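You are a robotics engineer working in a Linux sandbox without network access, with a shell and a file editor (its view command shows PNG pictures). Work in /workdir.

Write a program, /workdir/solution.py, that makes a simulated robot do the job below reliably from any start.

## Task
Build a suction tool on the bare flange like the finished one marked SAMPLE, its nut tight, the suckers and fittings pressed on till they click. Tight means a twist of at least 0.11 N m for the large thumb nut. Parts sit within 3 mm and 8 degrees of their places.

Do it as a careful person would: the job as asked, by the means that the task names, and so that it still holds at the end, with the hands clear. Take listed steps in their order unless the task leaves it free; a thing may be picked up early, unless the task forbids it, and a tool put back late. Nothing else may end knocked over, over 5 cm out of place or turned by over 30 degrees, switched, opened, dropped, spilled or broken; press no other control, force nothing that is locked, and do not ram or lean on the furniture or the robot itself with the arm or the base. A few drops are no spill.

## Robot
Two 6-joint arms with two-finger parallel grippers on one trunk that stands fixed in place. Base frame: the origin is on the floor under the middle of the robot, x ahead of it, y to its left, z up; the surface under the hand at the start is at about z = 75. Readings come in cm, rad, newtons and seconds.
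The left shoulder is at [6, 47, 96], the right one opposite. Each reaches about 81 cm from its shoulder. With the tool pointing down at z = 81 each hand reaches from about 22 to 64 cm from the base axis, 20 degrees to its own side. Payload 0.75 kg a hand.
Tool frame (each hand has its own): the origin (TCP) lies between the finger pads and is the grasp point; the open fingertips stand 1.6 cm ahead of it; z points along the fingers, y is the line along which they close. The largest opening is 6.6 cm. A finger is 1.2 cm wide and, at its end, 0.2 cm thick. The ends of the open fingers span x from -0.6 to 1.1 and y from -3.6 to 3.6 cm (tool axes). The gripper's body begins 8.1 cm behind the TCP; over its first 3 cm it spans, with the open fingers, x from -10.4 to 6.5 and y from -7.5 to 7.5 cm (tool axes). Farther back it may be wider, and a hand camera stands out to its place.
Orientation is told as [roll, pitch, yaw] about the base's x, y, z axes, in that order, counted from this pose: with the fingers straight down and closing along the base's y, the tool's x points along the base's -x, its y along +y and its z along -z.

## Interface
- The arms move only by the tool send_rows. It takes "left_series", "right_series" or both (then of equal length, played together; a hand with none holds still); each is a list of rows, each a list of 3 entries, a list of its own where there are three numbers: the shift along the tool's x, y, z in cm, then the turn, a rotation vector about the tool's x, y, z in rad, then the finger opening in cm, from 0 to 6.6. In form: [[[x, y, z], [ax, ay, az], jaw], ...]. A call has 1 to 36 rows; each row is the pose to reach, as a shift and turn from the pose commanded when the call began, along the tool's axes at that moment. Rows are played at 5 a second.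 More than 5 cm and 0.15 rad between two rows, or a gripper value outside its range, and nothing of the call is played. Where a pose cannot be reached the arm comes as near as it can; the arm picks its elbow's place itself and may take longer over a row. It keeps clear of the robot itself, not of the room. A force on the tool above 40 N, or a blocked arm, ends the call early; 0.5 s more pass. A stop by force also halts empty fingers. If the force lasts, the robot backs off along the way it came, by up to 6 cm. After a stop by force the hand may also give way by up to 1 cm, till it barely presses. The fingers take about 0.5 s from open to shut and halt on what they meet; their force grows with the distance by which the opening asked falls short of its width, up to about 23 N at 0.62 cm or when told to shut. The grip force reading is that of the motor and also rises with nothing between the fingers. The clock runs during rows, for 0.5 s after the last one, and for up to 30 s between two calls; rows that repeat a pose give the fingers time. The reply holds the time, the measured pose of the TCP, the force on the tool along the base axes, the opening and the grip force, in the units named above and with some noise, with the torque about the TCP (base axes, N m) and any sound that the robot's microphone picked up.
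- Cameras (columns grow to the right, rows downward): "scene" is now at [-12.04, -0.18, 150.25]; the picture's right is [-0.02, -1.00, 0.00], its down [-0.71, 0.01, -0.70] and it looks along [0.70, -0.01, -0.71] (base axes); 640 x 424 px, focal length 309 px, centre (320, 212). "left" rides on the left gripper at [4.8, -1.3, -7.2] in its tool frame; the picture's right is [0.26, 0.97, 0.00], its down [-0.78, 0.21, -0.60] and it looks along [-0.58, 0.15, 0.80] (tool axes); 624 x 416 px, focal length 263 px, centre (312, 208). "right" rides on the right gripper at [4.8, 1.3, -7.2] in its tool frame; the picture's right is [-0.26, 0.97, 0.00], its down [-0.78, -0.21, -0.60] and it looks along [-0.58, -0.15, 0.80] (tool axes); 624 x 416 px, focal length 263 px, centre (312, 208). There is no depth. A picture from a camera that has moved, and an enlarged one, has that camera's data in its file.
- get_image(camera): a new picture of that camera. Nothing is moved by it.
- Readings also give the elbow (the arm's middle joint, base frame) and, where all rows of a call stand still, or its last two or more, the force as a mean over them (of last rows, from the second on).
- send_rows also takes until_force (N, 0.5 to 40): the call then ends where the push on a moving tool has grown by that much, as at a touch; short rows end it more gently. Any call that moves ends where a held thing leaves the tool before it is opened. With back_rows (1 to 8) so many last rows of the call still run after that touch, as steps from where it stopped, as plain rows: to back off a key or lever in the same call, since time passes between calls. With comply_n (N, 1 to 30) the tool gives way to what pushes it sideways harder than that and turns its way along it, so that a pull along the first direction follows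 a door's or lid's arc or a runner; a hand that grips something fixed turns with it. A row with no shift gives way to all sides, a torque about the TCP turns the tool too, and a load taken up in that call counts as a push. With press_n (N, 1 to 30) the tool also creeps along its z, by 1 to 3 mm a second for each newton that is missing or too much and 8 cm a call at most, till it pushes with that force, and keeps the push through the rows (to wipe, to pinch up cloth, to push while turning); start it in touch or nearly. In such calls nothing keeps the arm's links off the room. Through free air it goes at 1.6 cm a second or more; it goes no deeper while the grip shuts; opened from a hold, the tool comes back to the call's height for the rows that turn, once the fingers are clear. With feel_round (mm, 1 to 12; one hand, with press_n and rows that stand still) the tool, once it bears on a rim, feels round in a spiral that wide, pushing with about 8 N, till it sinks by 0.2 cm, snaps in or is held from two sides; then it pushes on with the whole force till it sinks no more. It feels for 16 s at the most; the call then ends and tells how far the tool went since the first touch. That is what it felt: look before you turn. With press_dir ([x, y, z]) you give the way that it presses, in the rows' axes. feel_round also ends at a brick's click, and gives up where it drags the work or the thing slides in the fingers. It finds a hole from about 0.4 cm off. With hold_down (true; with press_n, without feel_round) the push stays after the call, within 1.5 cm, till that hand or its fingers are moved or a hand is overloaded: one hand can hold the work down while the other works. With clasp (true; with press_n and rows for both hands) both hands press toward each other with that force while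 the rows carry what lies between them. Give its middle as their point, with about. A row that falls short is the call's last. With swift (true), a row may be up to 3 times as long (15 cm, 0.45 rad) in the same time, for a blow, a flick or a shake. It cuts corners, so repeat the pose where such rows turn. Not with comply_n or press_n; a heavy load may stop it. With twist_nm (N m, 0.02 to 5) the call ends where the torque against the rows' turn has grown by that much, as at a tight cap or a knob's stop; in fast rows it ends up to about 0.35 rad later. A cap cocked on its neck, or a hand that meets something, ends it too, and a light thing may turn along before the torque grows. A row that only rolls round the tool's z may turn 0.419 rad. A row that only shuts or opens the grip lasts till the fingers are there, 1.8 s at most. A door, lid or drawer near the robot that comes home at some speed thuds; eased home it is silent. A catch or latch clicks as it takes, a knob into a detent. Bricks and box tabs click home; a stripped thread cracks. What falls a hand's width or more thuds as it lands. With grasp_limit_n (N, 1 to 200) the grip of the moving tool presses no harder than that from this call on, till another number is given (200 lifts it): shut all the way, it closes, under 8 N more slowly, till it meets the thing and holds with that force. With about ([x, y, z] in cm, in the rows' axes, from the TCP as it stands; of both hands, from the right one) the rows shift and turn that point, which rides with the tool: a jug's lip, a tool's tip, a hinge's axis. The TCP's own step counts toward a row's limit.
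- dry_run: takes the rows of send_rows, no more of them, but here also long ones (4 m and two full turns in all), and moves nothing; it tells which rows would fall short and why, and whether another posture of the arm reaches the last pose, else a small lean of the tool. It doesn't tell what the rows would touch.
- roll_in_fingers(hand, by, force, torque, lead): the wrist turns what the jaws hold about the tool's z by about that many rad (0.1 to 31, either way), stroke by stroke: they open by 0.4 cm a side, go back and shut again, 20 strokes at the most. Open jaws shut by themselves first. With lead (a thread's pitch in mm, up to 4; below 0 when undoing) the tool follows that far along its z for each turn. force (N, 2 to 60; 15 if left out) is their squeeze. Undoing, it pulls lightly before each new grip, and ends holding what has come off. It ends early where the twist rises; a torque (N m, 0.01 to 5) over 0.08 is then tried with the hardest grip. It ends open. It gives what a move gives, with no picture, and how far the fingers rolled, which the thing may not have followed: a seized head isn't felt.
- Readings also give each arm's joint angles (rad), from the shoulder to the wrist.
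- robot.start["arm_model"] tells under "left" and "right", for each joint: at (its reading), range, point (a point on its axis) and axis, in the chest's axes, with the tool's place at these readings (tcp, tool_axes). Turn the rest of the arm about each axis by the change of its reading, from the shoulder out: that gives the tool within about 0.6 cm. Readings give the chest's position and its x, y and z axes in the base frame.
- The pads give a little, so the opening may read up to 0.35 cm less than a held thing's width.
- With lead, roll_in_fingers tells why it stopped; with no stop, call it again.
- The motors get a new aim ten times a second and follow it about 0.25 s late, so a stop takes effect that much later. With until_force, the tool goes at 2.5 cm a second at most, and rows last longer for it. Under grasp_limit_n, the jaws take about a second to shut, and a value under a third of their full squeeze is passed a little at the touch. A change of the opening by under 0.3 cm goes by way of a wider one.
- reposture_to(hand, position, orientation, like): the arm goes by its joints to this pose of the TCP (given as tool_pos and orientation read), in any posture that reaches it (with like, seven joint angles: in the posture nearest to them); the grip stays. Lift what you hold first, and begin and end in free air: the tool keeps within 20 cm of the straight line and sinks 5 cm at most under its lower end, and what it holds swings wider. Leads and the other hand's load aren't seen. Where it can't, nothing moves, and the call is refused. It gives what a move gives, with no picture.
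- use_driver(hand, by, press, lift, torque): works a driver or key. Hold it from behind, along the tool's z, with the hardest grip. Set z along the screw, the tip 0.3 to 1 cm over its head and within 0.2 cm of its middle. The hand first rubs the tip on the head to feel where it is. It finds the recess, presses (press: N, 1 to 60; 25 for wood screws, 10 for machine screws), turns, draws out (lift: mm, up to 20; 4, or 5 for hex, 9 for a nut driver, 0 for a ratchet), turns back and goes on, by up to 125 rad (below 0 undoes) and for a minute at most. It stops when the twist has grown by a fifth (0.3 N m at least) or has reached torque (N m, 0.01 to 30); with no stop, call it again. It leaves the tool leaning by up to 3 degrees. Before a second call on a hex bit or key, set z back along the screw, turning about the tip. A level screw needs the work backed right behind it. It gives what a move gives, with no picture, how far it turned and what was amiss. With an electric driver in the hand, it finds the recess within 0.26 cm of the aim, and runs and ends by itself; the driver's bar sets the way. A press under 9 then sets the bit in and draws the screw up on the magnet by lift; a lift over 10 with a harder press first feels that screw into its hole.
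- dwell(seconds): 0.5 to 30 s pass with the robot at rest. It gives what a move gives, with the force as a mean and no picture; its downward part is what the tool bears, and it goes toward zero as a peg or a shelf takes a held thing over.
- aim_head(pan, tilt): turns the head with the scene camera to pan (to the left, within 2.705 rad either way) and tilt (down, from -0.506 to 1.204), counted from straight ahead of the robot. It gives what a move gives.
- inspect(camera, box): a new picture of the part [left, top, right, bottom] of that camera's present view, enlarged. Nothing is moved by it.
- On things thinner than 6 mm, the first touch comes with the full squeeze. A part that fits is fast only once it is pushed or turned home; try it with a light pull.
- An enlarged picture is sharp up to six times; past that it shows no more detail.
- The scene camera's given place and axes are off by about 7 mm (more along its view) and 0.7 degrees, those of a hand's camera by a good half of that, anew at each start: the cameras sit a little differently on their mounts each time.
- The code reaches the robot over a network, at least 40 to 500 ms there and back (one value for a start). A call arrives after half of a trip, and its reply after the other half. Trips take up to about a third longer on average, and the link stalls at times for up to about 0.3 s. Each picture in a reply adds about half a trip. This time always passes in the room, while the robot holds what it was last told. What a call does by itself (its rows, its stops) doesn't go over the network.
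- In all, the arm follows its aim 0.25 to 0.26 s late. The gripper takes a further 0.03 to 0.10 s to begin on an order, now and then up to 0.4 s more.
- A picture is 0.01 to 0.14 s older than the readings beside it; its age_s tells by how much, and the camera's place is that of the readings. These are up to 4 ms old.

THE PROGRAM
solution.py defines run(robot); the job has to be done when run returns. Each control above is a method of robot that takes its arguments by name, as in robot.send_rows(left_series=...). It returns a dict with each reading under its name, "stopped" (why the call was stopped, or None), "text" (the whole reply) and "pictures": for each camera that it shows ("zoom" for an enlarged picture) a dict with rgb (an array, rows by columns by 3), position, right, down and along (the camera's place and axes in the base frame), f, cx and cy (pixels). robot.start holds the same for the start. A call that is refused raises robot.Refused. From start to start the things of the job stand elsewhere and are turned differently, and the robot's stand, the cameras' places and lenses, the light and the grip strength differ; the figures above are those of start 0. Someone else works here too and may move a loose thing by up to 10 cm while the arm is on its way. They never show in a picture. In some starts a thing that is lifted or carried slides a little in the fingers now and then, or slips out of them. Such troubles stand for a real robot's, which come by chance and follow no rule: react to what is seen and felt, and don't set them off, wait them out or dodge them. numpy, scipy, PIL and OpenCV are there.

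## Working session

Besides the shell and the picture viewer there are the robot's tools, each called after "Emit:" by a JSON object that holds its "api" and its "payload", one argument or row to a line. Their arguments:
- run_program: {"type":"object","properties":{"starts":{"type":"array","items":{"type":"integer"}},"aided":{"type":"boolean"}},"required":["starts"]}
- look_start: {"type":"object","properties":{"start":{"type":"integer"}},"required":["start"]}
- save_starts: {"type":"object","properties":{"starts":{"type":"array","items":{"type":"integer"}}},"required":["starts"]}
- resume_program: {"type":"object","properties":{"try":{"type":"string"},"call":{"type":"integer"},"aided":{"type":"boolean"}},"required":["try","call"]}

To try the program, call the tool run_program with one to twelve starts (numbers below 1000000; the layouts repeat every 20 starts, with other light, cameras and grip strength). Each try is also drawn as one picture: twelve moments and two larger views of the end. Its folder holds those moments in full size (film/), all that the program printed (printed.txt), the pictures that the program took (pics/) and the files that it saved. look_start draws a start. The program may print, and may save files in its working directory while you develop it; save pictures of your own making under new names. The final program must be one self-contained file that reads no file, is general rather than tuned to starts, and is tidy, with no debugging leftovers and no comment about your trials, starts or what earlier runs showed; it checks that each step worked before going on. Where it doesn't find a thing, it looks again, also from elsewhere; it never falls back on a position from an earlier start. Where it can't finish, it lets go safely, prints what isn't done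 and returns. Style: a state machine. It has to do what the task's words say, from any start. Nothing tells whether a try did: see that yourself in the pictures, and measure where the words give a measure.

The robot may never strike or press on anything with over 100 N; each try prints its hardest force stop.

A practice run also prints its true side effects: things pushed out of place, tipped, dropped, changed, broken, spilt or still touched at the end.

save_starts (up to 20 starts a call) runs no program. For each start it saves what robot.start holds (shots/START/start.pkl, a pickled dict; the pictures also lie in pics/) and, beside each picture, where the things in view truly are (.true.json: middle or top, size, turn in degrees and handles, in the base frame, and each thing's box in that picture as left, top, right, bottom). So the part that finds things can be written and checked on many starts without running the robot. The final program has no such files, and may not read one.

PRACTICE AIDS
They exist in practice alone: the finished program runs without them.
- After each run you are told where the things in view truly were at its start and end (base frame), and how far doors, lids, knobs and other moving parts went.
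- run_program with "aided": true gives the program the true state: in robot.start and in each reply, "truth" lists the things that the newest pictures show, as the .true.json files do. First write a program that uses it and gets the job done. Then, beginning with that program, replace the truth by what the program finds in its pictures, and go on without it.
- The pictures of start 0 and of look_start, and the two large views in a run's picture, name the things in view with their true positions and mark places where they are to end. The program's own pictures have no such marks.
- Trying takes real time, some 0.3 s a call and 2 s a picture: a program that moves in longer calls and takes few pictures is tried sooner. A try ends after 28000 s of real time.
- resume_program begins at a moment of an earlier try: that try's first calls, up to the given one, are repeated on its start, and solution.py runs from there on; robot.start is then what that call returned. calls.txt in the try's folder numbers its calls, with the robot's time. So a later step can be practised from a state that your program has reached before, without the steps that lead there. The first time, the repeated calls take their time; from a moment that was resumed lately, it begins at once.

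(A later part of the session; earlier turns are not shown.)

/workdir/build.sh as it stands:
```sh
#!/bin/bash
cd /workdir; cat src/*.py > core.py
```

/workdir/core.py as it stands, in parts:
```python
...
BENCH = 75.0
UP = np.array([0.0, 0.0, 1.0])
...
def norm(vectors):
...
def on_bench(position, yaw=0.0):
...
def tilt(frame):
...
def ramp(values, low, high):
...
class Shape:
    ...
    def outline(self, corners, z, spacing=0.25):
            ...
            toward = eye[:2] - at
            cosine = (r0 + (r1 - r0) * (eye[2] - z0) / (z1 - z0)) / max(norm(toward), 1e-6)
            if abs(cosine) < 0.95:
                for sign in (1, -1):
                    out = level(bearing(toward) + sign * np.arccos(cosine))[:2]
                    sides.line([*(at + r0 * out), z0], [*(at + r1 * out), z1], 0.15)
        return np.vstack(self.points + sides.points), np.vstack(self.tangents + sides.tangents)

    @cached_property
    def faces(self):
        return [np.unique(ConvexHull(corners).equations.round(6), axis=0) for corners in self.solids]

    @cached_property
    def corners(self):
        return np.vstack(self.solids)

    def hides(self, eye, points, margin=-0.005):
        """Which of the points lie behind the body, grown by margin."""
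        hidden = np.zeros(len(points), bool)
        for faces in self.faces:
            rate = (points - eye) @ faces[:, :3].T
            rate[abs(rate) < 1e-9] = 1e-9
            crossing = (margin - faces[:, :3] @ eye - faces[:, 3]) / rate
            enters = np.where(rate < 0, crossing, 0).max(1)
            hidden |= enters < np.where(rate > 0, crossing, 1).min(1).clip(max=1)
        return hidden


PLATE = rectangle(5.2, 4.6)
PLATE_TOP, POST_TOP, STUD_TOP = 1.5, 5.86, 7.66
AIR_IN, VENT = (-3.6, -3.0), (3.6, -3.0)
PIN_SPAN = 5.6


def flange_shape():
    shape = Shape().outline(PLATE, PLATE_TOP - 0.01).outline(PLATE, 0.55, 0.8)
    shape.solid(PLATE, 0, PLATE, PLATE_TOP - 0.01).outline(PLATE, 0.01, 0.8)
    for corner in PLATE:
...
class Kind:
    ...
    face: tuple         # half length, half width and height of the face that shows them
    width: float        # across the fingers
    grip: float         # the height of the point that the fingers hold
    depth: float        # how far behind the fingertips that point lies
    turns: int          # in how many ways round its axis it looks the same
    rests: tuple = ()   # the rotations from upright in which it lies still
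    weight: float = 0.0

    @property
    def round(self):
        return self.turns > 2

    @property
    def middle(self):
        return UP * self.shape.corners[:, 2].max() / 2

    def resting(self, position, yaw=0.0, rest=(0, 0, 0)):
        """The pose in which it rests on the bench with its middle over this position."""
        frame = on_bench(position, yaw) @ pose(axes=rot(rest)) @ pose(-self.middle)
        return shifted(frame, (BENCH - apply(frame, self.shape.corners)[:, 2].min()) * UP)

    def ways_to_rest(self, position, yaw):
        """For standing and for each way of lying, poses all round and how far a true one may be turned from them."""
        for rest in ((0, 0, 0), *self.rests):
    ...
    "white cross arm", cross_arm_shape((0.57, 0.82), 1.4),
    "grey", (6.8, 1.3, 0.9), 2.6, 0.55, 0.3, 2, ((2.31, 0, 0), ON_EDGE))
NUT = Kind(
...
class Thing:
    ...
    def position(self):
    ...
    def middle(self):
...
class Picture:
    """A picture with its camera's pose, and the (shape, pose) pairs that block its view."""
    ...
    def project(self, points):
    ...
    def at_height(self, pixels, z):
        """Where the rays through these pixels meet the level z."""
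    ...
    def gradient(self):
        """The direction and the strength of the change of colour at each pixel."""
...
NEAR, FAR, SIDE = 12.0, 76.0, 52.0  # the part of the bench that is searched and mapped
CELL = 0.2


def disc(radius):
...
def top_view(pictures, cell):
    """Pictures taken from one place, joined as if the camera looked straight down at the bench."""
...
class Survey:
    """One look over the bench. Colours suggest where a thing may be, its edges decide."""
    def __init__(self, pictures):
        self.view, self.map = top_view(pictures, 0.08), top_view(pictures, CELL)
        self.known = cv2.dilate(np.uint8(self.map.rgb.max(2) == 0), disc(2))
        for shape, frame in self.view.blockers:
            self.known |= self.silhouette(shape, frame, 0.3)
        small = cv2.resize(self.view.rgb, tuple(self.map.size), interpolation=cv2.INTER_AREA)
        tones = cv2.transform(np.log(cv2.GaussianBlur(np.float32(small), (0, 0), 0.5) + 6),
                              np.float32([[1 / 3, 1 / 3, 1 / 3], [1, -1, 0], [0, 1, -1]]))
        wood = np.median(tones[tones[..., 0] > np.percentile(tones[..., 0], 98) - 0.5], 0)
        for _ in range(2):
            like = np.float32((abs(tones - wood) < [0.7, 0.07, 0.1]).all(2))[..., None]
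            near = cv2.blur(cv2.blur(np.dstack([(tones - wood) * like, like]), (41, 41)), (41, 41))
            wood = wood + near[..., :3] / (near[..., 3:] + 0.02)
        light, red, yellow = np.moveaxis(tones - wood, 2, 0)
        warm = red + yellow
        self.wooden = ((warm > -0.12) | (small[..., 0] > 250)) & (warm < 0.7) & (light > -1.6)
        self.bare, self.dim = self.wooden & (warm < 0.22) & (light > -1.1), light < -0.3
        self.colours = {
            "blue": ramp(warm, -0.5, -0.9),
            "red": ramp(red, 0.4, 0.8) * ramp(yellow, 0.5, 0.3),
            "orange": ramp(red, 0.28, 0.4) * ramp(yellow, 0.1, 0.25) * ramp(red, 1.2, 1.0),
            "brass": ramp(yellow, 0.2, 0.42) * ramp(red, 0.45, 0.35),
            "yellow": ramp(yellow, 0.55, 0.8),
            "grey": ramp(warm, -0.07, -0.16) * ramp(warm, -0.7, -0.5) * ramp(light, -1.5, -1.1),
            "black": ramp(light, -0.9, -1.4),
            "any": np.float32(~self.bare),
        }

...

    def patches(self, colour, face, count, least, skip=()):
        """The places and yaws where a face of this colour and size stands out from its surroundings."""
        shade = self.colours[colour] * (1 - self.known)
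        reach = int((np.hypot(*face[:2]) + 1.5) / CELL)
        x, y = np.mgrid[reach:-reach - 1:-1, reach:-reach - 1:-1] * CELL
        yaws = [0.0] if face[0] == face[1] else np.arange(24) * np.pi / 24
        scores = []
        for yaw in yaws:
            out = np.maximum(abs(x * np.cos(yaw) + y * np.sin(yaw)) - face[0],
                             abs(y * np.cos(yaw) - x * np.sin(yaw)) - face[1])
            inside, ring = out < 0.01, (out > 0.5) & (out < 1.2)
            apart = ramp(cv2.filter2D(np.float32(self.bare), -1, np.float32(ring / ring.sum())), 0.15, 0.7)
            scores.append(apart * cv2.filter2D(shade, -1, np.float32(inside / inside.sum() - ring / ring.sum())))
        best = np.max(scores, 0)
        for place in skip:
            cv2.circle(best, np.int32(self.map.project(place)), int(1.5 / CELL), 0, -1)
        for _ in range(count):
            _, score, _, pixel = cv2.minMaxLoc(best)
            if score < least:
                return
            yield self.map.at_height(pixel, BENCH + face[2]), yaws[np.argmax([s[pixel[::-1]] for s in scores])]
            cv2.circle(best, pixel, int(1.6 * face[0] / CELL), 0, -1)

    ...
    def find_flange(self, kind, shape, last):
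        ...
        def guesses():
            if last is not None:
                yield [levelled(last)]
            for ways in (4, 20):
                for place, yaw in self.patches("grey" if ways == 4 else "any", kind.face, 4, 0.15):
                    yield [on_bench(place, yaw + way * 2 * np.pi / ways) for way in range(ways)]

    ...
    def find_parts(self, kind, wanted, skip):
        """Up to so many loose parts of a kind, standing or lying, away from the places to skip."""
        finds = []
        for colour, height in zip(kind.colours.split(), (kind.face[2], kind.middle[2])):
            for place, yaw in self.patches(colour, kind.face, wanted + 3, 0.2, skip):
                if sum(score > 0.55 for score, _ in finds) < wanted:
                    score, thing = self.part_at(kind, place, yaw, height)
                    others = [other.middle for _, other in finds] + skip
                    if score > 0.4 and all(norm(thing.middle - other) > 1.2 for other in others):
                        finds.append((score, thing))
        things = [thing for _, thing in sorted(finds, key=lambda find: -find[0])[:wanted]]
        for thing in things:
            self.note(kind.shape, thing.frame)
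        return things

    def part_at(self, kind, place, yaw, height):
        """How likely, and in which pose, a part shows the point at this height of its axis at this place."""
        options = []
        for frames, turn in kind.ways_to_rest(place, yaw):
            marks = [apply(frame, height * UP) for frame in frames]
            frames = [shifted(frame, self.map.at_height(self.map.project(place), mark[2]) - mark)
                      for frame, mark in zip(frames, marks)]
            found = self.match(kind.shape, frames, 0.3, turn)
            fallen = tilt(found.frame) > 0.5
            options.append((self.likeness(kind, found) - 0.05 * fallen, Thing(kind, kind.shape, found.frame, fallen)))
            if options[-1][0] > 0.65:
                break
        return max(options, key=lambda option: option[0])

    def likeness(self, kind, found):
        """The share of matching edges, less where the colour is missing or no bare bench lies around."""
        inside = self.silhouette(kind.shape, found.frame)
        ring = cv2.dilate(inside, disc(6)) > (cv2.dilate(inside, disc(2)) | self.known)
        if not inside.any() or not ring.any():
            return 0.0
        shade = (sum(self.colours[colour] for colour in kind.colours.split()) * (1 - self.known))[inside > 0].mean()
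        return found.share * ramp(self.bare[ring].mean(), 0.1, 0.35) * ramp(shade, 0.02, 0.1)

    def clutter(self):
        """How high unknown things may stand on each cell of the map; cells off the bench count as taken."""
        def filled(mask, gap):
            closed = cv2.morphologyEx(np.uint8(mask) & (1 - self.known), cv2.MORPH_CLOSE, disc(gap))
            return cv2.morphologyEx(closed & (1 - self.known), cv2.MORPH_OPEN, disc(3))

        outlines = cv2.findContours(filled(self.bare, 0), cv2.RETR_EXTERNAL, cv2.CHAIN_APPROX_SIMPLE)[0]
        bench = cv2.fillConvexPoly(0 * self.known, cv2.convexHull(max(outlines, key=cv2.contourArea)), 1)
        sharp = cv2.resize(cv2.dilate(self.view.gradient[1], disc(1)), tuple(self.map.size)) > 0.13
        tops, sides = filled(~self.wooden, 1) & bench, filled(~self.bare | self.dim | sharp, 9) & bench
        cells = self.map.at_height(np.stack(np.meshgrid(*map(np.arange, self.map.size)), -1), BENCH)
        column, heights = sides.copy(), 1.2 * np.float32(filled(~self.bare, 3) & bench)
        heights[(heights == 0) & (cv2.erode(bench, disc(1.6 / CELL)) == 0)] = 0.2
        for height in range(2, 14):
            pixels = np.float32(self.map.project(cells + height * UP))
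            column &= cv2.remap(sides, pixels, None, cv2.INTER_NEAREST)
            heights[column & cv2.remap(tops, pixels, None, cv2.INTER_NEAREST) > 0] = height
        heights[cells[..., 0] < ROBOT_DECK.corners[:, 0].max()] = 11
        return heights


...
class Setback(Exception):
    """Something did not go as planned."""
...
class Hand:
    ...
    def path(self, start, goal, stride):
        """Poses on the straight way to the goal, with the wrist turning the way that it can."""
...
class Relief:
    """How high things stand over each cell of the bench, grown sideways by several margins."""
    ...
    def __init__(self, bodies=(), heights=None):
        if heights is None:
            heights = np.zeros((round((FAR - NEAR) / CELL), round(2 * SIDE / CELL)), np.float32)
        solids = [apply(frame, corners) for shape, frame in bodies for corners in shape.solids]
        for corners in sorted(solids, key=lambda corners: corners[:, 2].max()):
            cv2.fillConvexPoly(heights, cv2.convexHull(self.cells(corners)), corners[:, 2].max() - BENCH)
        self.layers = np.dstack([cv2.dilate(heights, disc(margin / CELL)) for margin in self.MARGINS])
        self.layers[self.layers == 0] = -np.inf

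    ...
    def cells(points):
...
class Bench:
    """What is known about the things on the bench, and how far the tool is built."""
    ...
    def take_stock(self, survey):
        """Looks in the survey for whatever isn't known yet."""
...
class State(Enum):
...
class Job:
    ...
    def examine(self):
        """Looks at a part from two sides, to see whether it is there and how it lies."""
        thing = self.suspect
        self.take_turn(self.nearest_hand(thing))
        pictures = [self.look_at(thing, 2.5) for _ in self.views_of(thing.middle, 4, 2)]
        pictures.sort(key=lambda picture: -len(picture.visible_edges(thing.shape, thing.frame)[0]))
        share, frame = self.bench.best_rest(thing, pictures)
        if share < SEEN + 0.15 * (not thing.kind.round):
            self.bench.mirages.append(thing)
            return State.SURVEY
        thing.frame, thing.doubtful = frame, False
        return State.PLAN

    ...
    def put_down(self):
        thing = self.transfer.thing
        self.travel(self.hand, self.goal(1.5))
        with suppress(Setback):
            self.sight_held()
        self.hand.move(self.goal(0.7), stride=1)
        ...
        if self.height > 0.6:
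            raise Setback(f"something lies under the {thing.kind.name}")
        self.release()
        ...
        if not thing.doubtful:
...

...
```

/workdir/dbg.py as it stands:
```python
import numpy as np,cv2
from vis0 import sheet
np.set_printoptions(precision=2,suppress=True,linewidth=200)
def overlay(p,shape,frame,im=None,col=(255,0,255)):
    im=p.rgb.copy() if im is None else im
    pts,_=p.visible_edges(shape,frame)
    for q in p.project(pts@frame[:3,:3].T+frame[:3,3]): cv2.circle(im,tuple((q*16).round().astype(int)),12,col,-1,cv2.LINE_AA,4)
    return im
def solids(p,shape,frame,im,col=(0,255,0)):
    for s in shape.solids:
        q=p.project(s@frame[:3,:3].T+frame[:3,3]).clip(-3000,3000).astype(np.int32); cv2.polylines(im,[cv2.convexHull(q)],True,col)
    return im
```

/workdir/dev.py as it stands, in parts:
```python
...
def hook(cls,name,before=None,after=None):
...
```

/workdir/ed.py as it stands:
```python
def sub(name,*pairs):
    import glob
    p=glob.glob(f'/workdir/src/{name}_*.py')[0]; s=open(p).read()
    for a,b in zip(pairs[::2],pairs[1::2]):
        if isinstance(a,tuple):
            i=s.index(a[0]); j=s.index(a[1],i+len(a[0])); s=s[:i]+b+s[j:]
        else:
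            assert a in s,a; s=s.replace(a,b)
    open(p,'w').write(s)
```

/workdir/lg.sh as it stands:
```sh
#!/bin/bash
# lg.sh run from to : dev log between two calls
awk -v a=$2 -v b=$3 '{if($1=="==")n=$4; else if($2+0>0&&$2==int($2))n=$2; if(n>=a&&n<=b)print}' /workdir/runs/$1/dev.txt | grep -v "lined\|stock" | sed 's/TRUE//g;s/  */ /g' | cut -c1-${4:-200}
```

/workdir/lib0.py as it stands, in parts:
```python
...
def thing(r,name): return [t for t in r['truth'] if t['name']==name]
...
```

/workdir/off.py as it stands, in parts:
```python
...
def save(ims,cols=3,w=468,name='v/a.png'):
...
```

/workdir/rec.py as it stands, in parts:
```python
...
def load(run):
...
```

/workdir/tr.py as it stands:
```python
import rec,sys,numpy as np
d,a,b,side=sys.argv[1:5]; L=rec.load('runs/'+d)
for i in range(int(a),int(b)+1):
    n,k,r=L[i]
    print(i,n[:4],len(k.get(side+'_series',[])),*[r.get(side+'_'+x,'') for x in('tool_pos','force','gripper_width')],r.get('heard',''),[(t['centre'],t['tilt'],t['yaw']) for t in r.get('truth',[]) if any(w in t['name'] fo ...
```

View /workdir/v/a.png

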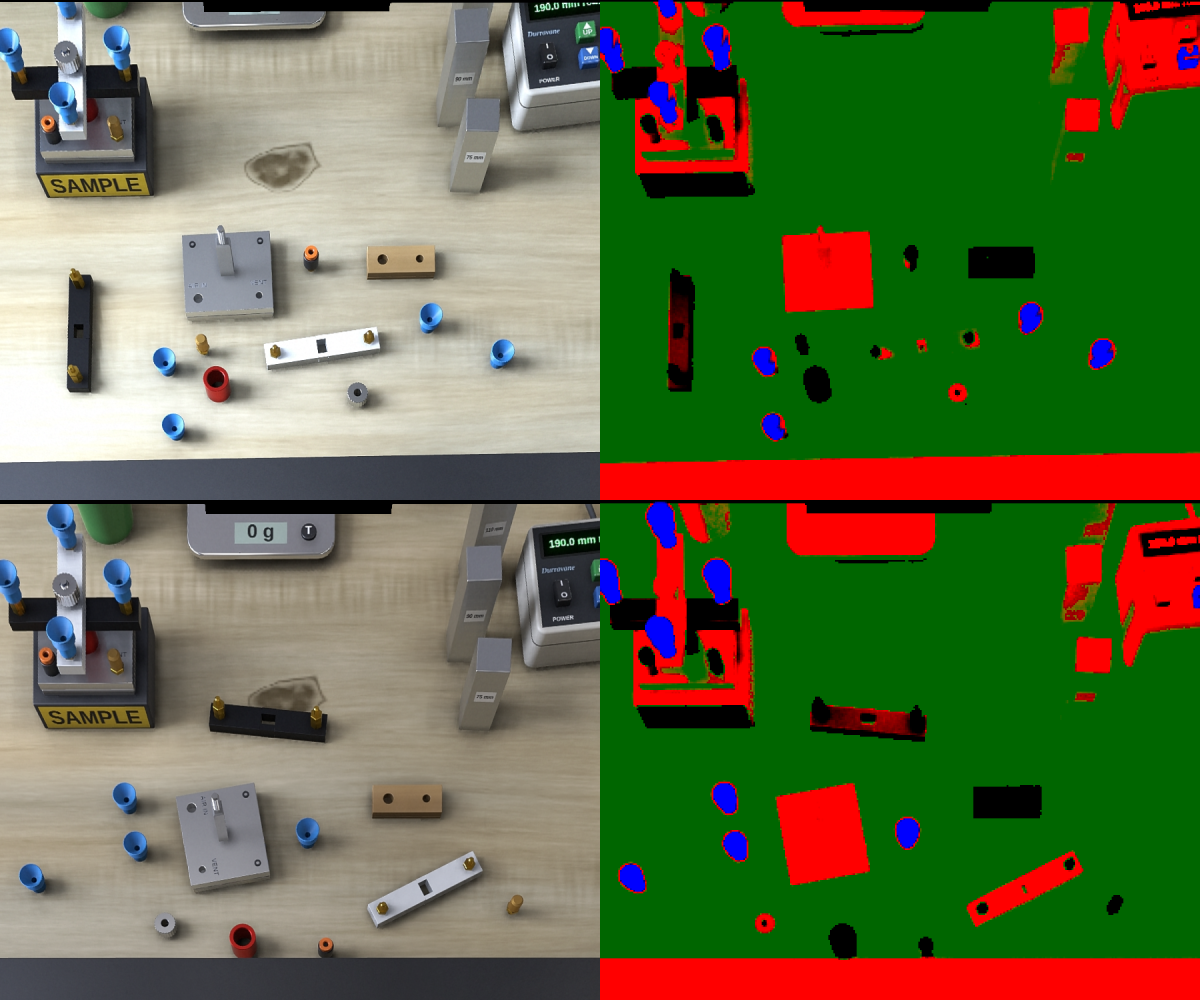

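```bash
cd /workdir && sed -n '1,13p' t29.py > t32.py && cat >> t32.py <<'EOF'
out=[]
for f in sorted(glob.glob('/workdir/v/sv/*')):
    sh,T=pickle.load(open(f,'rb')); m=top_view([Picture(x) for x in sh],.2).rgb[130:260,130:390].reshape(-1,3)
    out.append((*np.median(m,0).astype(int).tolist(),os.path.basename(f)[:-4]))
out.sort(); print(out[:6],out[-14:])
sh,T=pickle.load(open('/workdir/v/sv/42.pkl','rb')); v=top_view([Picture(x) for x in sh],.2); p=np.int32(v.project([34,-.2,76])); print(v.rgb[p[1]-16:p[1]+18:2,p[0]].tolist())
print([np.median(x['rgb'].reshape(-1,3),0).tolist() for x in sh])
EOF
python3 t32.py
```

```text
[ WARN:0@8.844] global loadsave.cpp:275 findDecoder imread_('/workdir/runs/026_start920001/pics/006_zoom.png'): can't open/read file: check file path/integrity
Traceback (most recent call last):
  File "/workdir/t32.py", line 16, in <module>
    sh,T=pickle.load(open(f,'rb')); m=top_view([Picture(x) for x in sh],.2).rgb[130:260,130:390].reshape(-1,3)
                                                ~~~~~~~^^^
  File "/workdir/core.py", line 481, in __init__
    self.rgb = np.ascontiguousarray(shot["rgb"], np.uint8)
                                    ~~~~^^^^^^^
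  File "/workdir/rec.py", line 21, in __missing__
    if k=='rgb': return np.ascontiguousarray(cv2.imread(s['file'])[...,::-1])
                                             ~~~~~~~~~~~~~~~~~~~~~^^^^^^^^^^
TypeError: 'NoneType' object is not subscriptable
```

```bash
cd /workdir && rm -rf v/sv/920001.pkl runs/026_start920001 runs/028_start920001; python3 t32.py
```

```text
[(143, 129, 105, '9'), (149, 142, 126, '930009'), (152, 141, 120, '6'), (153, 138, 107, '40'), (154, 138, 115, '930002'), (154, 146, 126, '12')] [(198, 171, 137, '910005'), (201, 153, 118, '39'), (202, 187, 160, '0'), (202, 188, 159, '30'), (203, 184, 143, '930008'), (204, 195, 173, '7'), (204, 201, 183, '42'), (206, 177, 141, '14'), (212, 183, 143, '8'), (217, 206, 182, '45'), (224, 201, 167, '44'), (234, 215, 186, '16'), (244, 231, 198, '36'), (248, 225, 178, '46')]
[[199, 195, 177], [211, 207, 190], [216, 214, 197], [218, 217, 200], [215, 210, 194], [199, 194, 180], [195, 192, 180], [255, 255, 255], [254, 255, 255], [255, 255, 255], [255, 255, 255], [254, 254, 254], [255, 255, 255], [121, 122, 121], [101, 100, 96], [133, 132, 122], [200, 198, 187]]
[[98.0, 105.0, 122.0], [194.0, 191.0, 175.0], [191.0, 187.0, 168.0], [127.0, 128.0, 121.0], [181.0, 175.0, 160.0], [182.0, 177.0, 159.0]]
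```

```bash
cd /workdir && cat > /tmp/e4.py <<'EOF'
from ed import sub
sub('b','''    "grey", (6.8, 1.3, 0.9)''','''    "grey pale", (6.8, 1.3, 0.9)''')
sub('d','''        self.colours = {
''','''        self.sharp = cv2.resize(cv2.dilate(self.view.gradient[1], disc(1)), tuple(self.map.size)) > 0.13
        self.colours = {
''','''            "black": ramp''','''            "pale": ramp(light, -0.15, 0.0) * cv2.morphologyEx(np.uint8(self.sharp), cv2.MORPH_CLOSE, disc(7)),
            "black": ramp''',
'''        sharp = cv2.resize(cv2.dilate(self.view.gradient[1], disc(1)), tuple(self.map.size)) > 0.13
        tops''','''        tops''','self.dim | sharp, 9','self.dim | self.sharp, 9',
'''        best = np.max(scores, 0)
''','''        best = np.max(scores, 0) * self.in_reach
''','''        small = cv2.resize(self.view.rgb''','''        self.cells = self.map.at_height(np.stack(np.meshgrid(*map(np.arange, self.map.size)), -1), BENCH)
        self.in_reach = self.cells[..., 0] < FARTHEST
        small = cv2.resize(self.view.rgb''',
'''        cells = self.map.at_height(np.stack(np.meshgrid(*map(np.arange, self.map.size)), -1), BENCH)
        column''','''        column''','self.map.project(cells + height','self.map.project(self.cells + height','heights[cells[..., 0]','heights[self.cells[..., 0]',
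'CELL = 0.2\n','FARTHEST = 65.0                     # how far ahead a thing can lie and still be taken\nCELL = 0.2\n')
EOF
PYTHONPATH=/workdir python3 /tmp/e4.py && ./build.sh && cat > t33.py <<'EOF'
from off import *
TG=dict(cb=(250,246,226),cd=(135,133,122),wb=(275,210,162),wd=(140,106,82),nb=(275,252,205),asis=None)
def stock(sh):
    b=Bench(); s=Survey([Picture(x) for x in sh]); b.take_stock(s); return b,s
def variant(sh,tg,rng):
    if tg is None: return sh
    m=np.median(top_view([Picture(x) for x in sh],.2).rgb[130:260,130:390].reshape(-1,3),0)
    return [dict(x,rgb=np.uint8((x['rgb']*(tg/m)+rng.normal(0,2,x['rgb'].shape)).clip(0,255))) for x in sh]
if __name__=='__main__':
  for n in sys.argv[1:]:
    sh,T=pickle.load(open(f'/workdir/v/sv/{n}.pkl','rb')); b0,s0=stock(sh); out=[]; c0=(s0.clutter()[130:260,130:390]>1).sum()
    for name,tg in list(TG.items())[:5]:
        b,s=stock(variant(sh,tg,np.random.default_rng(0))); all_=[t for t in [b.flange]+b.loose if t]
        miss=[t.kind.name[:4] for t in [b0.flange]+b0.loose if not any(u.kind is t.kind and norm(u.middle-t.middle)<1.2 for u in all_)]+['SAMPLE']*(b.sample is None)
        false=[(t.kind.name[:4],*t.position[:2].astype(int).tolist(),t.doubtful) for t in all_ if not any(u.kind is t.kind and norm(u.middle-t.middle)<1.2 for u in [b0.flange]+b0.loose)]
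        dc=int((s.clutter()[130:260,130:390]>1).sum()-c0)
        if miss or false or abs(dc)>200: out.append((name,miss,false,dc))
    print(n,len(b0.loose),c0,out,flush=True)
EOF
(python3 t33.py 42 9 6 40 12 4 > /tmp/a.txt &  python3 t33.py 930002 13 15 17 18 1 > /tmp/b.txt; wait); cat /tmp/a.txt /tmp/b.txt
```

```text
42 10 891 [('cb', ['whit'], [('whit', 58, -35, np.True_)], 55), ('cd', ['whit'], [('whit', 56, -30, np.True_)], -55), ('wb', ['whit', 'thum'], [('whit', 33, -2, np.False_), ('thum', 61, -25, np.True_)], 277), ('wd', ['whit'], [('whit', 63, -38, np.True_)], -78), ('nb', ['whit', 'thum'], [('whit', 33, -2, np.False_), ('thum', 60, -26, np.True_)], 81)]
9 10 1354 [('cb', ['flan', 'whit', 'thum'], [('thum', 61, -17, np.True_)], 921), ('wb', [], [], 397), ('nb', ['thum'], [('thum', 59, -44, np.True_)], 391)]
6 10 759 []
40 10 467 [('cb', ['whit'], [('whit', 21, -43, np.True_)], 629), ('wb', [], [], 348), ('nb', [], [], 315)]
12 10 750 [('wb', ['thum'], [('thum', 61, -30, np.True_)], 322), ('nb', ['thum'], [('thum', 60, -31, np.True_)], 228)]
4 10 970 [('cb', ['whit'], [('whit', 49, 51, np.True_)], 606), ('wb', [], [], 479), ('nb', [], [], 464)]
930002 10 764 [('cb', ['whit'], [('whit', 60, -31, np.True_)], 346), ('wb', [], [], 307), ('nb', ['thum'], [('thum', 59, -24, np.True_)], 536)]
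13 10 1122 [('cb', ['whit'], [], 1807), ('cd', [], [], -240), ('wd', [], [], -580), ('nb', [], [], 1416)]
15 10 162 [('cb', ['whit'], [], 229), ('wb', [], [], 858), ('nb', [], [], 1595)]
17 10 796 [('cb', [], [], 301), ('wb', ['thum'], [], 405), ('nb', ['thum'], [], 429)]Traceback (most recent call last):
  File "/workdir/t33.py", line 11, in <module>
    sh,T=pickle.load(open(f'/workdir/v/sv/{n}.pkl','rb')); b0,s0=stock(sh); out=[]; c0=(s0.clutter()[130:260,130:390]>1).sum()
                     ~~~~^^^^^^^^^^^^^^^^^^^^^^^^^^^^^^^
FileNotFoundError: [Errno 2] No such file or directory: '/workdir/v/sv/18.pkl'
```

```bash
cd /workdir && cat > t34.py <<'EOF'
from t33 import *
ims=[]
hook(Survey,'part_at',after=lambda r,s,k,*a:print(k.name[:5],r[1].middle[:2].round(0),round(float(r[0]),2),int(np.degrees(tilt(r[1].frame))),end=' | ') if k in(WHITE_ARM,NUT) else 0)
for a in sys.argv[1:]:
    n,v=a.split(':'); sh,T=pickle.load(open(f'/workdir/v/sv/{n}.pkl','rb')); b,s=stock(variant(sh,TG[v],np.random.default_rng(0))); print()
    ims+=[s.view.rgb[200:700,250:1050],np.uint8(np.dstack([s.colours['grey'],s.bare*.4,s.colours['pale']])*255)[80:280,100:420]]
save(ims,4,380)
EOF
python3 t34.py 46:asis 9:cb 12:nb 42:asis
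```

```text
white [ 34. -19.] 0.7 0 | thumb [38. -7.] 0.86 0 | 
white [ 64. -19.] 0.25 132 | white [ 63. -43.] 0.31 132 | white [ 61. -31.] 0.34 0 | white [ 52. -20.] 0.19 0 | white [46. 18.] 0.22 132 | white [22. -9.] 0.14 132 | white [33. 35.] 0.02 0 | white [37. -2.] 0.1 132 | thumb [36. 11.] 0.39 90 | thumb [ 61. -18.] 0.48 90 | thumb [ 60. -44.] 0.37 90 | thumb [ 60. -27.] 0.22 0 | 
white [ 32. -26.] 0.65 0 | thumb [ 61. -31.] 0.52 89 | thumb [ 59. -26.] 0.23 90 | thumb [ 61. -25.] 0.34 90 | thumb [ 63. -31.] 0.23 0 | 
white [37. 39.] 0.16 132 | white [ 61. -22.] 0.19 132 | white [ 58. -32.] 0.48 132 | white [51.  3.] 0.14 89 | white [ 49. -49.] 0.03 0 | white [36.  5.] 0.3 132 | thumb [28. -7.] 0.81 0 | 
```

View /workdir/v/a.png

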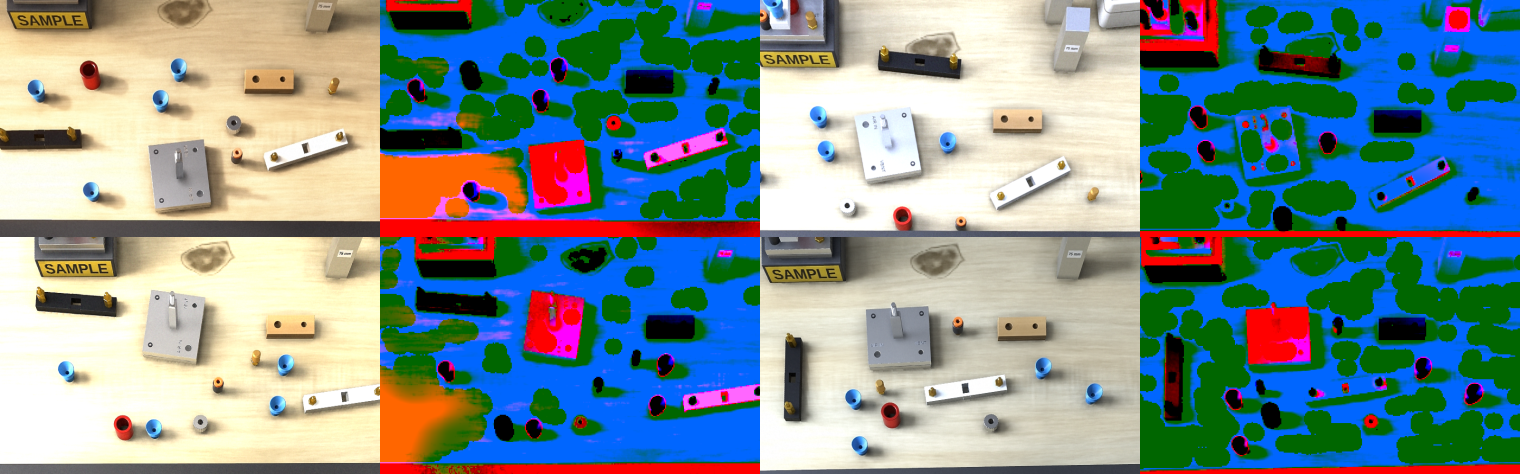

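```bash
cd /workdir && cat > /tmp/e5.py <<'EOF'
from ed import sub
sub('b','''    "grey pale", (6.8, 1.3, 0.9)''','''    "grey", (6.8, 1.3, 0.9)''')
sub('d','''        self.sharp = cv2.resize(cv2.dilate(self.view.gradient[1], disc(1)), tuple(self.map.size)) > 0.13
''','',('''            "pale": ramp''','''            "black": ramp'''),'',
'''        tops, sides''','''        sharp = cv2.resize(cv2.dilate(self.view.gradient[1], disc(1)), tuple(self.map.size)) > 0.13
        tops, sides''','self.dim | self.sharp, 9','self.dim | sharp, 9',
('    def patches(','''        best = np.max(scores, 0)'''),
'''    @cached_property
    def edge_field(self):
        """The edges on the map, as vectors with twice the angle that they face."""
        angle, strength = self.view.gradient
        field = np.dstack([np.cos(2 * angle), np.sin(2 * angle)]) * ramp(strength, 0.1, 0.3)[..., None]
        return cv2.resize(field, tuple(self.map.size), interpolation=cv2.INTER_AREA) * (1 - self.known)[..., None]

    def outlined(self, out):
        """How well the edges round each place follow an outline, given by the distances from it."""
        rim, angle = abs(out - 0.05) < 0.17, 2 * np.arctan2(*np.gradient(out))
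        return sum(cv2.filter2D(self.edge_field[..., index], -1, np.float32(part * rim / rim.sum()))
                   for index, part in enumerate((np.cos(angle), np.sin(angle))))

    def patches(self, colour, face, count, least, skip=()):
        """The places and yaws where a face of this size stands out by its colour or, given none, by its outline."""
        reach = int((np.hypot(*face[:2]) + 1.5) / CELL)
        x, y = np.mgrid[reach:-reach - 1:-1, reach:-reach - 1:-1] * CELL
        yaws = [0.0] if face[0] == face[1] else np.linspace(0, np.pi, 24 if colour else 48, endpoint=False)
        scores = []
        for yaw in yaws:
            out = np.maximum(abs(x * np.cos(yaw) + y * np.sin(yaw)) - face[0],
                             abs(y * np.cos(yaw) - x * np.sin(yaw)) - face[1])
            inside, ring = (np.float32(mask / mask.sum()) for mask in (out < 0.01, (out > 0.5) & (out < 1.2)))
            if colour:
                score = cv2.filter2D(self.colours[colour] * (1 - self.known), -1, inside - ring)
            else:
                score = self.outlined(out if len(yaws) > 1 else np.hypot(x, y) - face[0])
            scores.append(score * ramp(cv2.filter2D(np.float32(self.bare), -1, ring), 0.15, 0.7))
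''',
('''            for ways in (4, 20):''','''                    yield [on_bench(place'''),
'''            for colour, ways in (("grey", 4), (None, 4), ("any", 20)):
                for place, yaw in self.patches(colour, kind.face, 4, 0.15):
''',
'''        for colour, height in zip(kind.colours.split(), (kind.face[2], kind.middle[2])):
''','''        cues = list(zip(kind.colours.split(), (kind.face[2], kind.middle[2]))) + [(None, kind.face[2])] * kind.pale
        for colour, height in cues:
''',
'''            fallen = tilt(found.frame) > 0.5
            options.append((self.likeness(kind, found) - 0.05 * fallen, Thing(kind, kind.shape, found.frame, fallen)))
            if options[-1][0] > 0.65:
''','''            fallen = tilt(found.frame) > 0.5
            score = self.likeness(kind, found) - 0.05 * fallen
            options.append((score, Thing(kind, kind.shape, found.frame, fallen or score < 0.5)))
            if score > 0.65:
''',
'''* ramp(shade, 0.02, 0.1)''','''* max(ramp(shade, 0.02, 0.1), 0.85 * kind.pale)''')
sub('b','''    @property
    def middle(self):
        return UP *''','''    @property
    def pale(self):
        """Whether it may have the colour of a brightly lit bench."""
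        return self.colours == "grey"

    @property
    def middle(self):
        return UP *''')
EOF
PYTHONPATH=/workdir python3 /tmp/e5.py && ./build.sh && sed -i 's/abs(dc)>200/abs(dc)>2000/; s/,t.doubtful) for/,int(t.doubtful)) for/' t33.py && (python3 t33.py 42 9 6 40 12 4 > /tmp/a.txt &  python3 t33.py 930002 13 15 17 43 1 > /tmp/b.txt; wait); cat /tmp/a.txt /tmp/b.txt
```

```text
42 10 779 [('wb', ['thum'], [('thum', 61, -25, 1)], 389), ('nb', ['thum'], [('thum', 60, -26, 1)], 193)]
9 10 1354 [('cb', ['thum'], [('thum', 61, -17, 1)], 345), ('nb', ['thum'], [('thum', 59, -44, 1)], 391)]
6 10 759 []
40 10 467 []
12 10 750 [('wb', ['thum'], [('thum', 61, -30, 1)], 322)]
4 10 970 []
930002 10 764 []
13 10 1122 []
15 10 162 []
17 10 796 [('nb', ['thum'], [('thum', 25, 4, 1)], 396)]
43 10 776 []
1 10 1062 []
```

```bash
cd /workdir && sed -i "s/s.colours\['pale'\]/norm(s.edge_field).clip(0,1)/" t34.py && python3 t34.py 42:nb 9:cb 12:wb 17:nb
```

```text
white [34. -3.] 0.71 0 | thumb [26.  8.] 0.02 89 | thumb [ 61. -26.] 0.56 90 | 
white [ 64. -19.] 0.25 132 | white [ 63. -43.] 0.31 132 | white [ 61. -31.] 0.34 0 | white [ 52. -20.] 0.19 0 | white [ 29. -13.] 0.67 0 | thumb [ 61. -18.] 0.48 90 | thumb [ 60. -44.] 0.37 90 | thumb [ 60. -27.] 0.22 0 | thumb [ 54. -24.] 0.28 90 | thumb [23.  8.] 0.0 0 | thumb [30. 33.] 0.33 89 | thumb [34. 21.] 0.39 89 | thumb [40. 22.] 0.34 90 | 
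white [ 32. -26.] 0.63 0 | thumb [ 61. -31.] 0.59 90 | 
white [ 33. -10.] 0.56 0 | thumb [ 23. -15.] 0.06 89 | thumb [ 25. -11.] 0.11 90 | thumb [23. -8.] 0.06 89 | thumb [23. -6.] 0.2 90 | thumb [47. 12.] 0.0 0 | thumb [45. 12.] 0.45 89 | thumb [39. 15.] 0.44 89 | thumb [25.  5.] 0.5 0 | 
```

```bash
cd /workdir && cat > /tmp/e6.py <<'EOF'
from ed import sub
sub('d','if sum(score > 0.55 for score, _ in finds) < wanted:','if sum(score > 0.55 and not thing.doubtful for score, thing in finds) < wanted:')
sub('g','''        thing = self.suspect
''','''        thing = self.suspect
        self.bench.mirages.append(thing)
''','''            self.bench.mirages.append(thing)
            return State.SURVEY
''','''            return State.SURVEY
        self.bench.mirages.remove(thing)
''','''            raise Setback(f"something lies under''','''            self.bench.clutter = Relief([(thing.shape, self.transfer.end)], self.bench.clutter.heights)
            raise Setback(f"something lies under''')
sub('f','''        self.layers = np.dstack(''','''        self.heights = heights
        self.layers = np.dstack(''')
EOF
PYTHONPATH=/workdir python3 /tmp/e6.py && ./build.sh; ./lg.sh 029_start45 117 172 175; ./lg.sh 029_start47 68 115 175;  ./lg.sh 029_start47 385 512 175 | grep -v "sight\|held\|PICK\|PRESS"
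```

```text
PRINT 117 examined PLAN [32.87 8.47] t90 [0.6 0.59 0.59] sil [30.6, 9.7] z74.7 tilt95 yaw110.0
== PICK call 117 t 196.0 real 229 left silencer cost 10.0 lean 45 head 56 [31.57 8.48 75.63] -> [41.23 1.77 75.73] silencer in VENT
 sight 119 silenc 0.58/93 [31.72 8.49 75.62] [ 57.25 -2.18 106.59] sil [30.6, 9.7] z74.7 tilt95 yaw110.0
 sight 121 silenc 0.56/93 [31.68 8.51 75.62] [ 57.24 -2.55 107.5 ] sil [30.6, 9.7] z74.7 tilt95 yaw110.0
 held 0.70/64 [0.28 0.08 1.35] [-43.4 0.8] w1.41 Fz -4.8
== SEAT call 126 t 212.1 real 253 left silencer cost 4.6 lean 49 head -74 [31.66 8.47 77.24] -> [41.23 1.77 75.73] silencer in VENT
 seat 129 held 0.69/64 [0.25 0.1 1.42] [-43.4 1. ] w1.41 | fl 0.77/452 err [ 0.32 -0.34 3.2 ] [-0.1 0.2 -0.4] Fz -3.5 sil [38.7, 3.2] z79.0 tilt0 yaw-115.0 fla [36.7, -0.9] z7
 seat 132 held 0.75/64 [0.21 0.11 1.48] [-43.4 1. ] w1.41 | fl 0.76/343 err [-0. -0.19 1.44] [ 0.4 0.1 -0.1] Fz 2.8 sil [39.1, 3.4] z77.3 tilt1 yaw-115.0 fla [36.7, -0.9] z75.
 wiggle 137 0.2 [ 0.19 -0.19 0.75] Fz 5.8
 wiggle 139 0.35 [ 0.44 -0.24 0.76] Fz 6.1
 wiggle 141 0.5 [ 0.58 -0.18 0.74] Fz 8.0
 seat 145 held 0.80/62 [0.23 0.12 1.43] [-38.2 1. ] w1.41 | fl 0.76/347 err [ 0.17 -0.42 1.16] [-7. 0.4 -0.1] Fz -5.0 sil [39.0, 3.6] z76.9 tilt8 yaw-115.0 fla [36.9, -0.9] z7
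 wiggle 150 0.2 [ 0.16 -0.12 0.8 ] Fz 6.8
 wiggle 152 0.35 [-0.02 -0.12 0.78] Fz 6.7
 wiggle 154 0.5 [ 0.11 -0.26 0.76] Fz 9.8
 seat 158 held 0.80/62 [0.23 0.12 1.4 ] [-38.5 1.6] w1.41 | fl 0.81/294 err [-0.34 -0.21 1.36] [0.6 0.8 0.4] Fz -5.4 sil [39.5, 3.5] z77.2 tilt1 yaw-115.0 fla [36.9, -1.1] z75
 wiggle 161 0.2 [ 0.01 -0.11 0.75] Fz 6.7
 wiggle 163 0.35 [ 0.05 -0.29 0.74] Fz 7.2
 seat 166 held 0.53/62 0.53/62 0.52/63 [0.23 0.12 1.4 ] [-38.6 1.5] w1.41 | fl 0.80/264 err [0.23 0.1 0.1 ] [ 0.3 -0.2 -1.9] Fz 2.0 sil [39.2, 3.2] z75.9 tilt0 yaw-116.0 fla [
== PRESS call 166 t 274.6 real 362 
 !! 167 {'heard': 'snap'}
 release 169 [ 0.23 0.11 -0.03] [1.3 1.6 0.3] Fz 5.0
== PICK call 172 t 282.3 real 372 right red collar cost 0.7 lean 0 head 4 [ 37.29 -24.15 74.98] -> [39.17 -2.07 76.47] red collar on the post
== SEAT call 68 t 144.9 real 151 left silencer cost 0.7 lean 7 head -54 [42.56 4.97 76.6 ] -> [37.98 7.47 75.76] silencer in VENT
 seat 71 held 0.80/78 [0.35 0.02 0.85] [-7.1 -0.8] w1.38 | fl 0.81/288 err [0.01 0.34 3.41] [ 0.1 0.2 -1.3] Fz -2.2 sil [39.8, 6.1] z79.3 tilt0 yaw4.0 fla [36.6, 2.4] z75.0 ti
 seat 74 held 0.82/78 [0.36 0.01 0.83] [-7.5 -0.8] w1.38 | fl 0.77/289 err [-0.08 0.33 1.37] [ 0.2 -0.6 0.3] Fz 2.0 sil [39.8, 6.1] z77.2 tilt1 yaw5.0 fla [36.6, 2.4] z75.0 ti
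 wiggle 79 0.2 [-0.11 -0.05 0.68] Fz 5.4
 wiggle 81 0.35 [ 0.02 -0.17 0.7 ] Fz 9.2
 seat 84 held 0.82/78 [0.38 0.01 0.81] [-7.8 -1. ] w1.38 | fl 0.77/238 err [0.07 0.06 0.2 ] [ 0.5 -0.2 -1.4] Fz 1.0 sil [39.4, 6.1] z76.1 tilt0 yaw4.0 fla [36.6, 2.5] z75.0 ti
== PRESS call 84 t 173.3 real 183 
 seat 88 held 0.82/78 [0.38 0.01 0.81] [-7.7 -1.2] w1.38 | fl 0.77/246 err [ 0.04 0.07 -0.07] [ 0.4 -0.2 -0.6] Fz 3.3 sil [39.4, 6.2] z75.8 tilt0 yaw5.0 fla [36.6, 2.5] z75.0 
 anew 88
 seat 95 held 0.77/58 [0.5 0. 1.57] [-7.5 -0.1] w1.20 | fl 0.78/232 err [ 0.07 0.04 -0.11] [ 0.3 0.7 -1.1] Fz 0.0 sil [39.4, 6.2] z75.8 tilt0 yaw4.0 fla [36.6, 2.5] z75.0 tilt
 seat 98 held 0.78/58 [ 0.5 -0.01 1.57] [-7.3 0.3] w1.20 | fl 0.79/232 err [ 0.08 0.02 -0.13] [ 0.1 1.1 -1.1] Fz 2.1 sil [39.4, 6.2] z75.8 tilt0 yaw4.0 fla [36.6, 2.5] z75.0 t
 seat 101 held 0.78/58 [ 0.51 -0.01 1.57] [-7.3 0.4] w1.20 | fl 0.79/234 err [ 0.08 0.02 -0.12] [ 0.1 1.2 -1.2] Fz 3.4 sil [39.4, 6.2] z75.8 tilt0 yaw4.0 fla [36.6, 2.5] z75.0
 seat 105 held 0.80/58 [ 0.5 -0.02 1.57] [-7. 0.5] w1.20 | fl 0.80/235 err [ 0.08 0.02 -0.12] [ 0.1 1.2 -0.6] Fz 6.5 sil [39.4, 6.2] z75.8 tilt0 yaw4.0 fla [36.6, 2.5] z75.0 t
 seat 109 held 0.78/58 [ 0.5 -0. 1.56] [-7.1 0.5] w1.20 | fl 0.80/227 err [ 0.1 0.01 -0.1 ] [-0.5 1.4 -1.7] Fz -5.5 sil [39.3, 6.3] z76.0 tilt1 yaw3.0 fla [36.5, 2.5] z75.0 ti
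 seat 112 held 0.80/58 [ 0.5 -0.01 1.57] [-7.2 0.5] w1.22 | fl 0.79/236 err [ 0.09 0.02 -0.12] [-0.1 1.3 -0.5] Fz -3.2 sil [39.5, 6.2] z75.9 tilt1 yaw3.0 fla [36.6, 2.5] z75.0
PRINT 112 pull test True
 release 112 [ 0.09 0.02 -0.12] [-0.1 1.3 -0.5] Fz -3.2
== PICK call 115 t 218.1 real 261 left red collar cost 0.7 lean 0 head 62 [25.77 4.44 74.98] -> [34.92 3.83 76.58] red collar on the post
== SEAT call 385 t 708.0 real 829 left sucker cost 0.0 lean 15 head 12 [50.35 7.77 75.86] -> [30.03 8.12 81.29] first sucker on the white arm
 !! 401 {'heard': 'snap'}
 release 402 [0.11 0.08 0.24] [ 0.1 -0.2 0.1] Fz -2.6
== SEAT call 415 t 763.8 real 890 right sucker cost 0.5 lean 15 head 38 [44.23 -2.6 76.7 ] -> [39.79 2.89 81.57] second sucker on the white arm
 !! 438 {'heard': 'snap'}
 release 438 [-0.15 -0.01 -0.17] [ 3.5 -1.8 0.5] Fz 6.5
== SEAT call 451 t 827.9 real 970 left sucker cost -0.2 lean 2 head -59 [35.13 16.21 76.51] -> [37.97 10.31 81.35] first sucker on the black arm
 !! 469 {'heard': 'snap'}
 release 469 [-0.14 0.01 -0.11] [ 3.7 -0.4 0.6] Fz 8.3
== SEAT call 482 t 885.5 real 1062 right sucker cost -0.3 lean 2 head 1 [35.59 -8.18 76.46] -> [32.14 0.66 81.48] second sucker on the black arm
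 !! 505 {'heard': 'snap'}
 release 505 [-0.03 -0.06 -0.15] [ 3. -0.7 0. ] Fz 9.9
== INSPECT call 508 t 926.5 real 1152 
== FINISH call 511 t 936.6 real 1161 
PRINT 512 The suction tool is built. 0.84/83 0.86/124 0.73/122 0.78/35
END call 512 t 943.4 real 1165 pics 176 cpu 65 MB 233
```

```bash
cd /workdir && cat > t35.py <<'EOF'
import rec,sys,glob,numpy as np
for d in sorted(sum([glob.glob(f'/workdir/runs/{a}*') for a in sys.argv[1:]],[])):
    L=rec.load(d); seen={}
    for n,k,r in L[-12:]:
        for t in r.get('truth') or []:
            if any(w in t['name'] for w in('sucker','hose','silen')): seen[t['name'][:5],round(t['centre'][0]/3),round(t['centre'][1]/3)]=t
    print(d.split('/')[-1],*['%s %.1f/%.1f/%.1f t%s|'%(k[0][:3],t['foot_top_z'][0],t['centre'][2],t['foot_top_z'][1],t['tilt']) for k,t in sorted(seen.items()) if k[0]=='blue '])
EOF
python3 t35.py 029; ./lg.sh 029_start47 385 405 215 | grep -v sight; python3 tr.py 029_start47 394 404 left | cut -c1-100
```

```text
029_start40 blu 81.4/82.5/83.5 t1| blu 81.4/82.5/83.6 t0| blu 81.4/82.5/83.6 t1| blu 81.4/82.5/83.5 t0|
029_start41 blu 81.4/82.5/83.5 t1| blu 81.4/82.5/83.5 t1| blu 81.4/82.5/83.6 t1| blu 81.4/82.5/83.6 t2|
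029_start42 blu 75.0/76.1/77.1 t0| blu 75.0/76.1/77.1 t0| blu 75.0/76.1/77.1 t0| blu 75.0/76.1/77.1 t0|
029_start43 blu 81.4/82.5/83.6 t2| blu 81.4/82.5/83.5 t1| blu 81.4/82.5/83.5 t1| blu 81.4/82.5/83.6 t1|
029_start44 blu 81.4/82.5/83.6 t2| blu 81.4/82.5/83.6 t2| blu 81.4/82.5/83.5 t0| blu 81.5/82.5/83.6 t1|
029_start45 blu 81.3/82.5/83.6 t3| blu 81.3/82.5/83.7 t4| blu 81.3/82.5/83.6 t3| blu 81.4/82.5/83.6 t1|
029_start46 blu 81.2/82.3/83.4 t1| blu 81.3/82.5/83.6 t3| blu 81.4/82.5/83.6 t2| blu 81.4/82.5/83.6 t1| blu 81.4/82.5/83.6 t3|
029_start47 blu 81.3/82.5/83.6 t2| blu 81.5/82.6/83.7 t2| blu 81.4/82.5/83.6 t3| blu 81.4/82.5/83.6 t3|
029_start48 blu 81.4/82.5/83.6 t1| blu 81.3/82.5/83.8 t6| blu 81.3/82.5/83.7 t4| blu 81.4/82.5/83.6 t1|
029_start49 blu 81.4/82.5/83.5 t0| blu 81.4/82.5/83.6 t2| blu 81.3/82.5/83.7 t4| blu 81.4/82.5/83.5 t0|
== SEAT call 385 t 708.0 real 829 left sucker cost 0.0 lean 15 head 12 [50.35 7.77 75.86] -> [30.03 8.12 81.29] first sucker on the white arm
 seat 388 held 0.90/98 [ 0.22 -0. 0.63] [-14.7 0.1] w2.32 | fl 0.58/582 0.58/244 err [ 0.18 -0.2 3.46] [-0.3 0.6 -0.5] Fz -1.7 suc [31.7, 6.6] z84.8 tilt0 yaw102.0 fla [36.6, 4.2] z75.0 tilt0 yaw60.0
 seat 391 held 0.90/97 [ 0.23 -0. 0.62] [-14.9 0. ] w2.32 | fl 0.63/525 0.64/195 err [0.03 0.03 1.17] [-0. -0.1 -0.1] Fz 2.8 suc [31.8, 6.8] z82.5 tilt1 yaw103.0 fla [36.6, 4.2] z75.0 tilt0 yaw60.0
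 seat 394 held 0.86/96 [ 0.25 -0. 0.6 ] [-18.2 0.8] w2.30 | fl 0.57/500 0.66/172 err [0.03 0.01 0.46] [ 4.7 1.2 -0.4] Fz 5.3 suc [31.7, 6.8] z81.7 tilt4 yaw104.0 fla [36.6, 4.1] z75.0 tilt0 yaw60.0
== PRESS call 394 t 721.6 real 849 
 seat 400 held 0.88/96 [ 0.25 -0. 0.6 ] [-17.9 0.6] w2.30 | fl 0.59/508 0.67/158 err [0.03 0.01 0. ] [4.9 1.3 0.2] Fz 8.1 suc [31.7, 6.8] z81.3 tilt4 yaw104.0 fla [36.6, 4.2] z75.0 tilt0 yaw60.0
 !! 401 {'heard': 'snap'}
 release 402 [0.11 0.08 0.24] [ 0.1 -0.2 0.1] Fz -2.6
== PICK call 405 t 741.3 real 873 right sucker cost 0.8 lean 15 head 43 [43.93 -2.53 75. ] -> [39.79 2.89 81.57] second sucker on the white arm
394 insp 0     []
395 send 2 [32.09, 7.48, 83.95] [0.0, 1.8, 5.4] 2.3  []
396 send 2 [32.11, 7.49, 83.94] [-0.3, 0.2, 3.7] 2.3  []
397 send 2 [32.09, 7.57, 83.88] [-0.1, 2.4, 4.0] 2.3  []
398 send 5 [32.09, 7.55, 83.55] [0.3, 1.3, 8.1] 2.3  []
399 insp 0     []
400 insp 0     []
401 send 2 [32.07, 7.51, 83.53] [-2.4, 1.5, 0.9] 2.3 snap []
402 send 2 [32.15, 7.69, 83.68] [4.4, -6.7, -2.6] 2.3  []
403 send 1 [32.16, 7.66, 83.72] [1.1, -0.5, 1.0] 2.3  []
404 send 4 [32.05, 7.82, 83.7] [-2.4, 4.3, -0.7] 3.52  []
```

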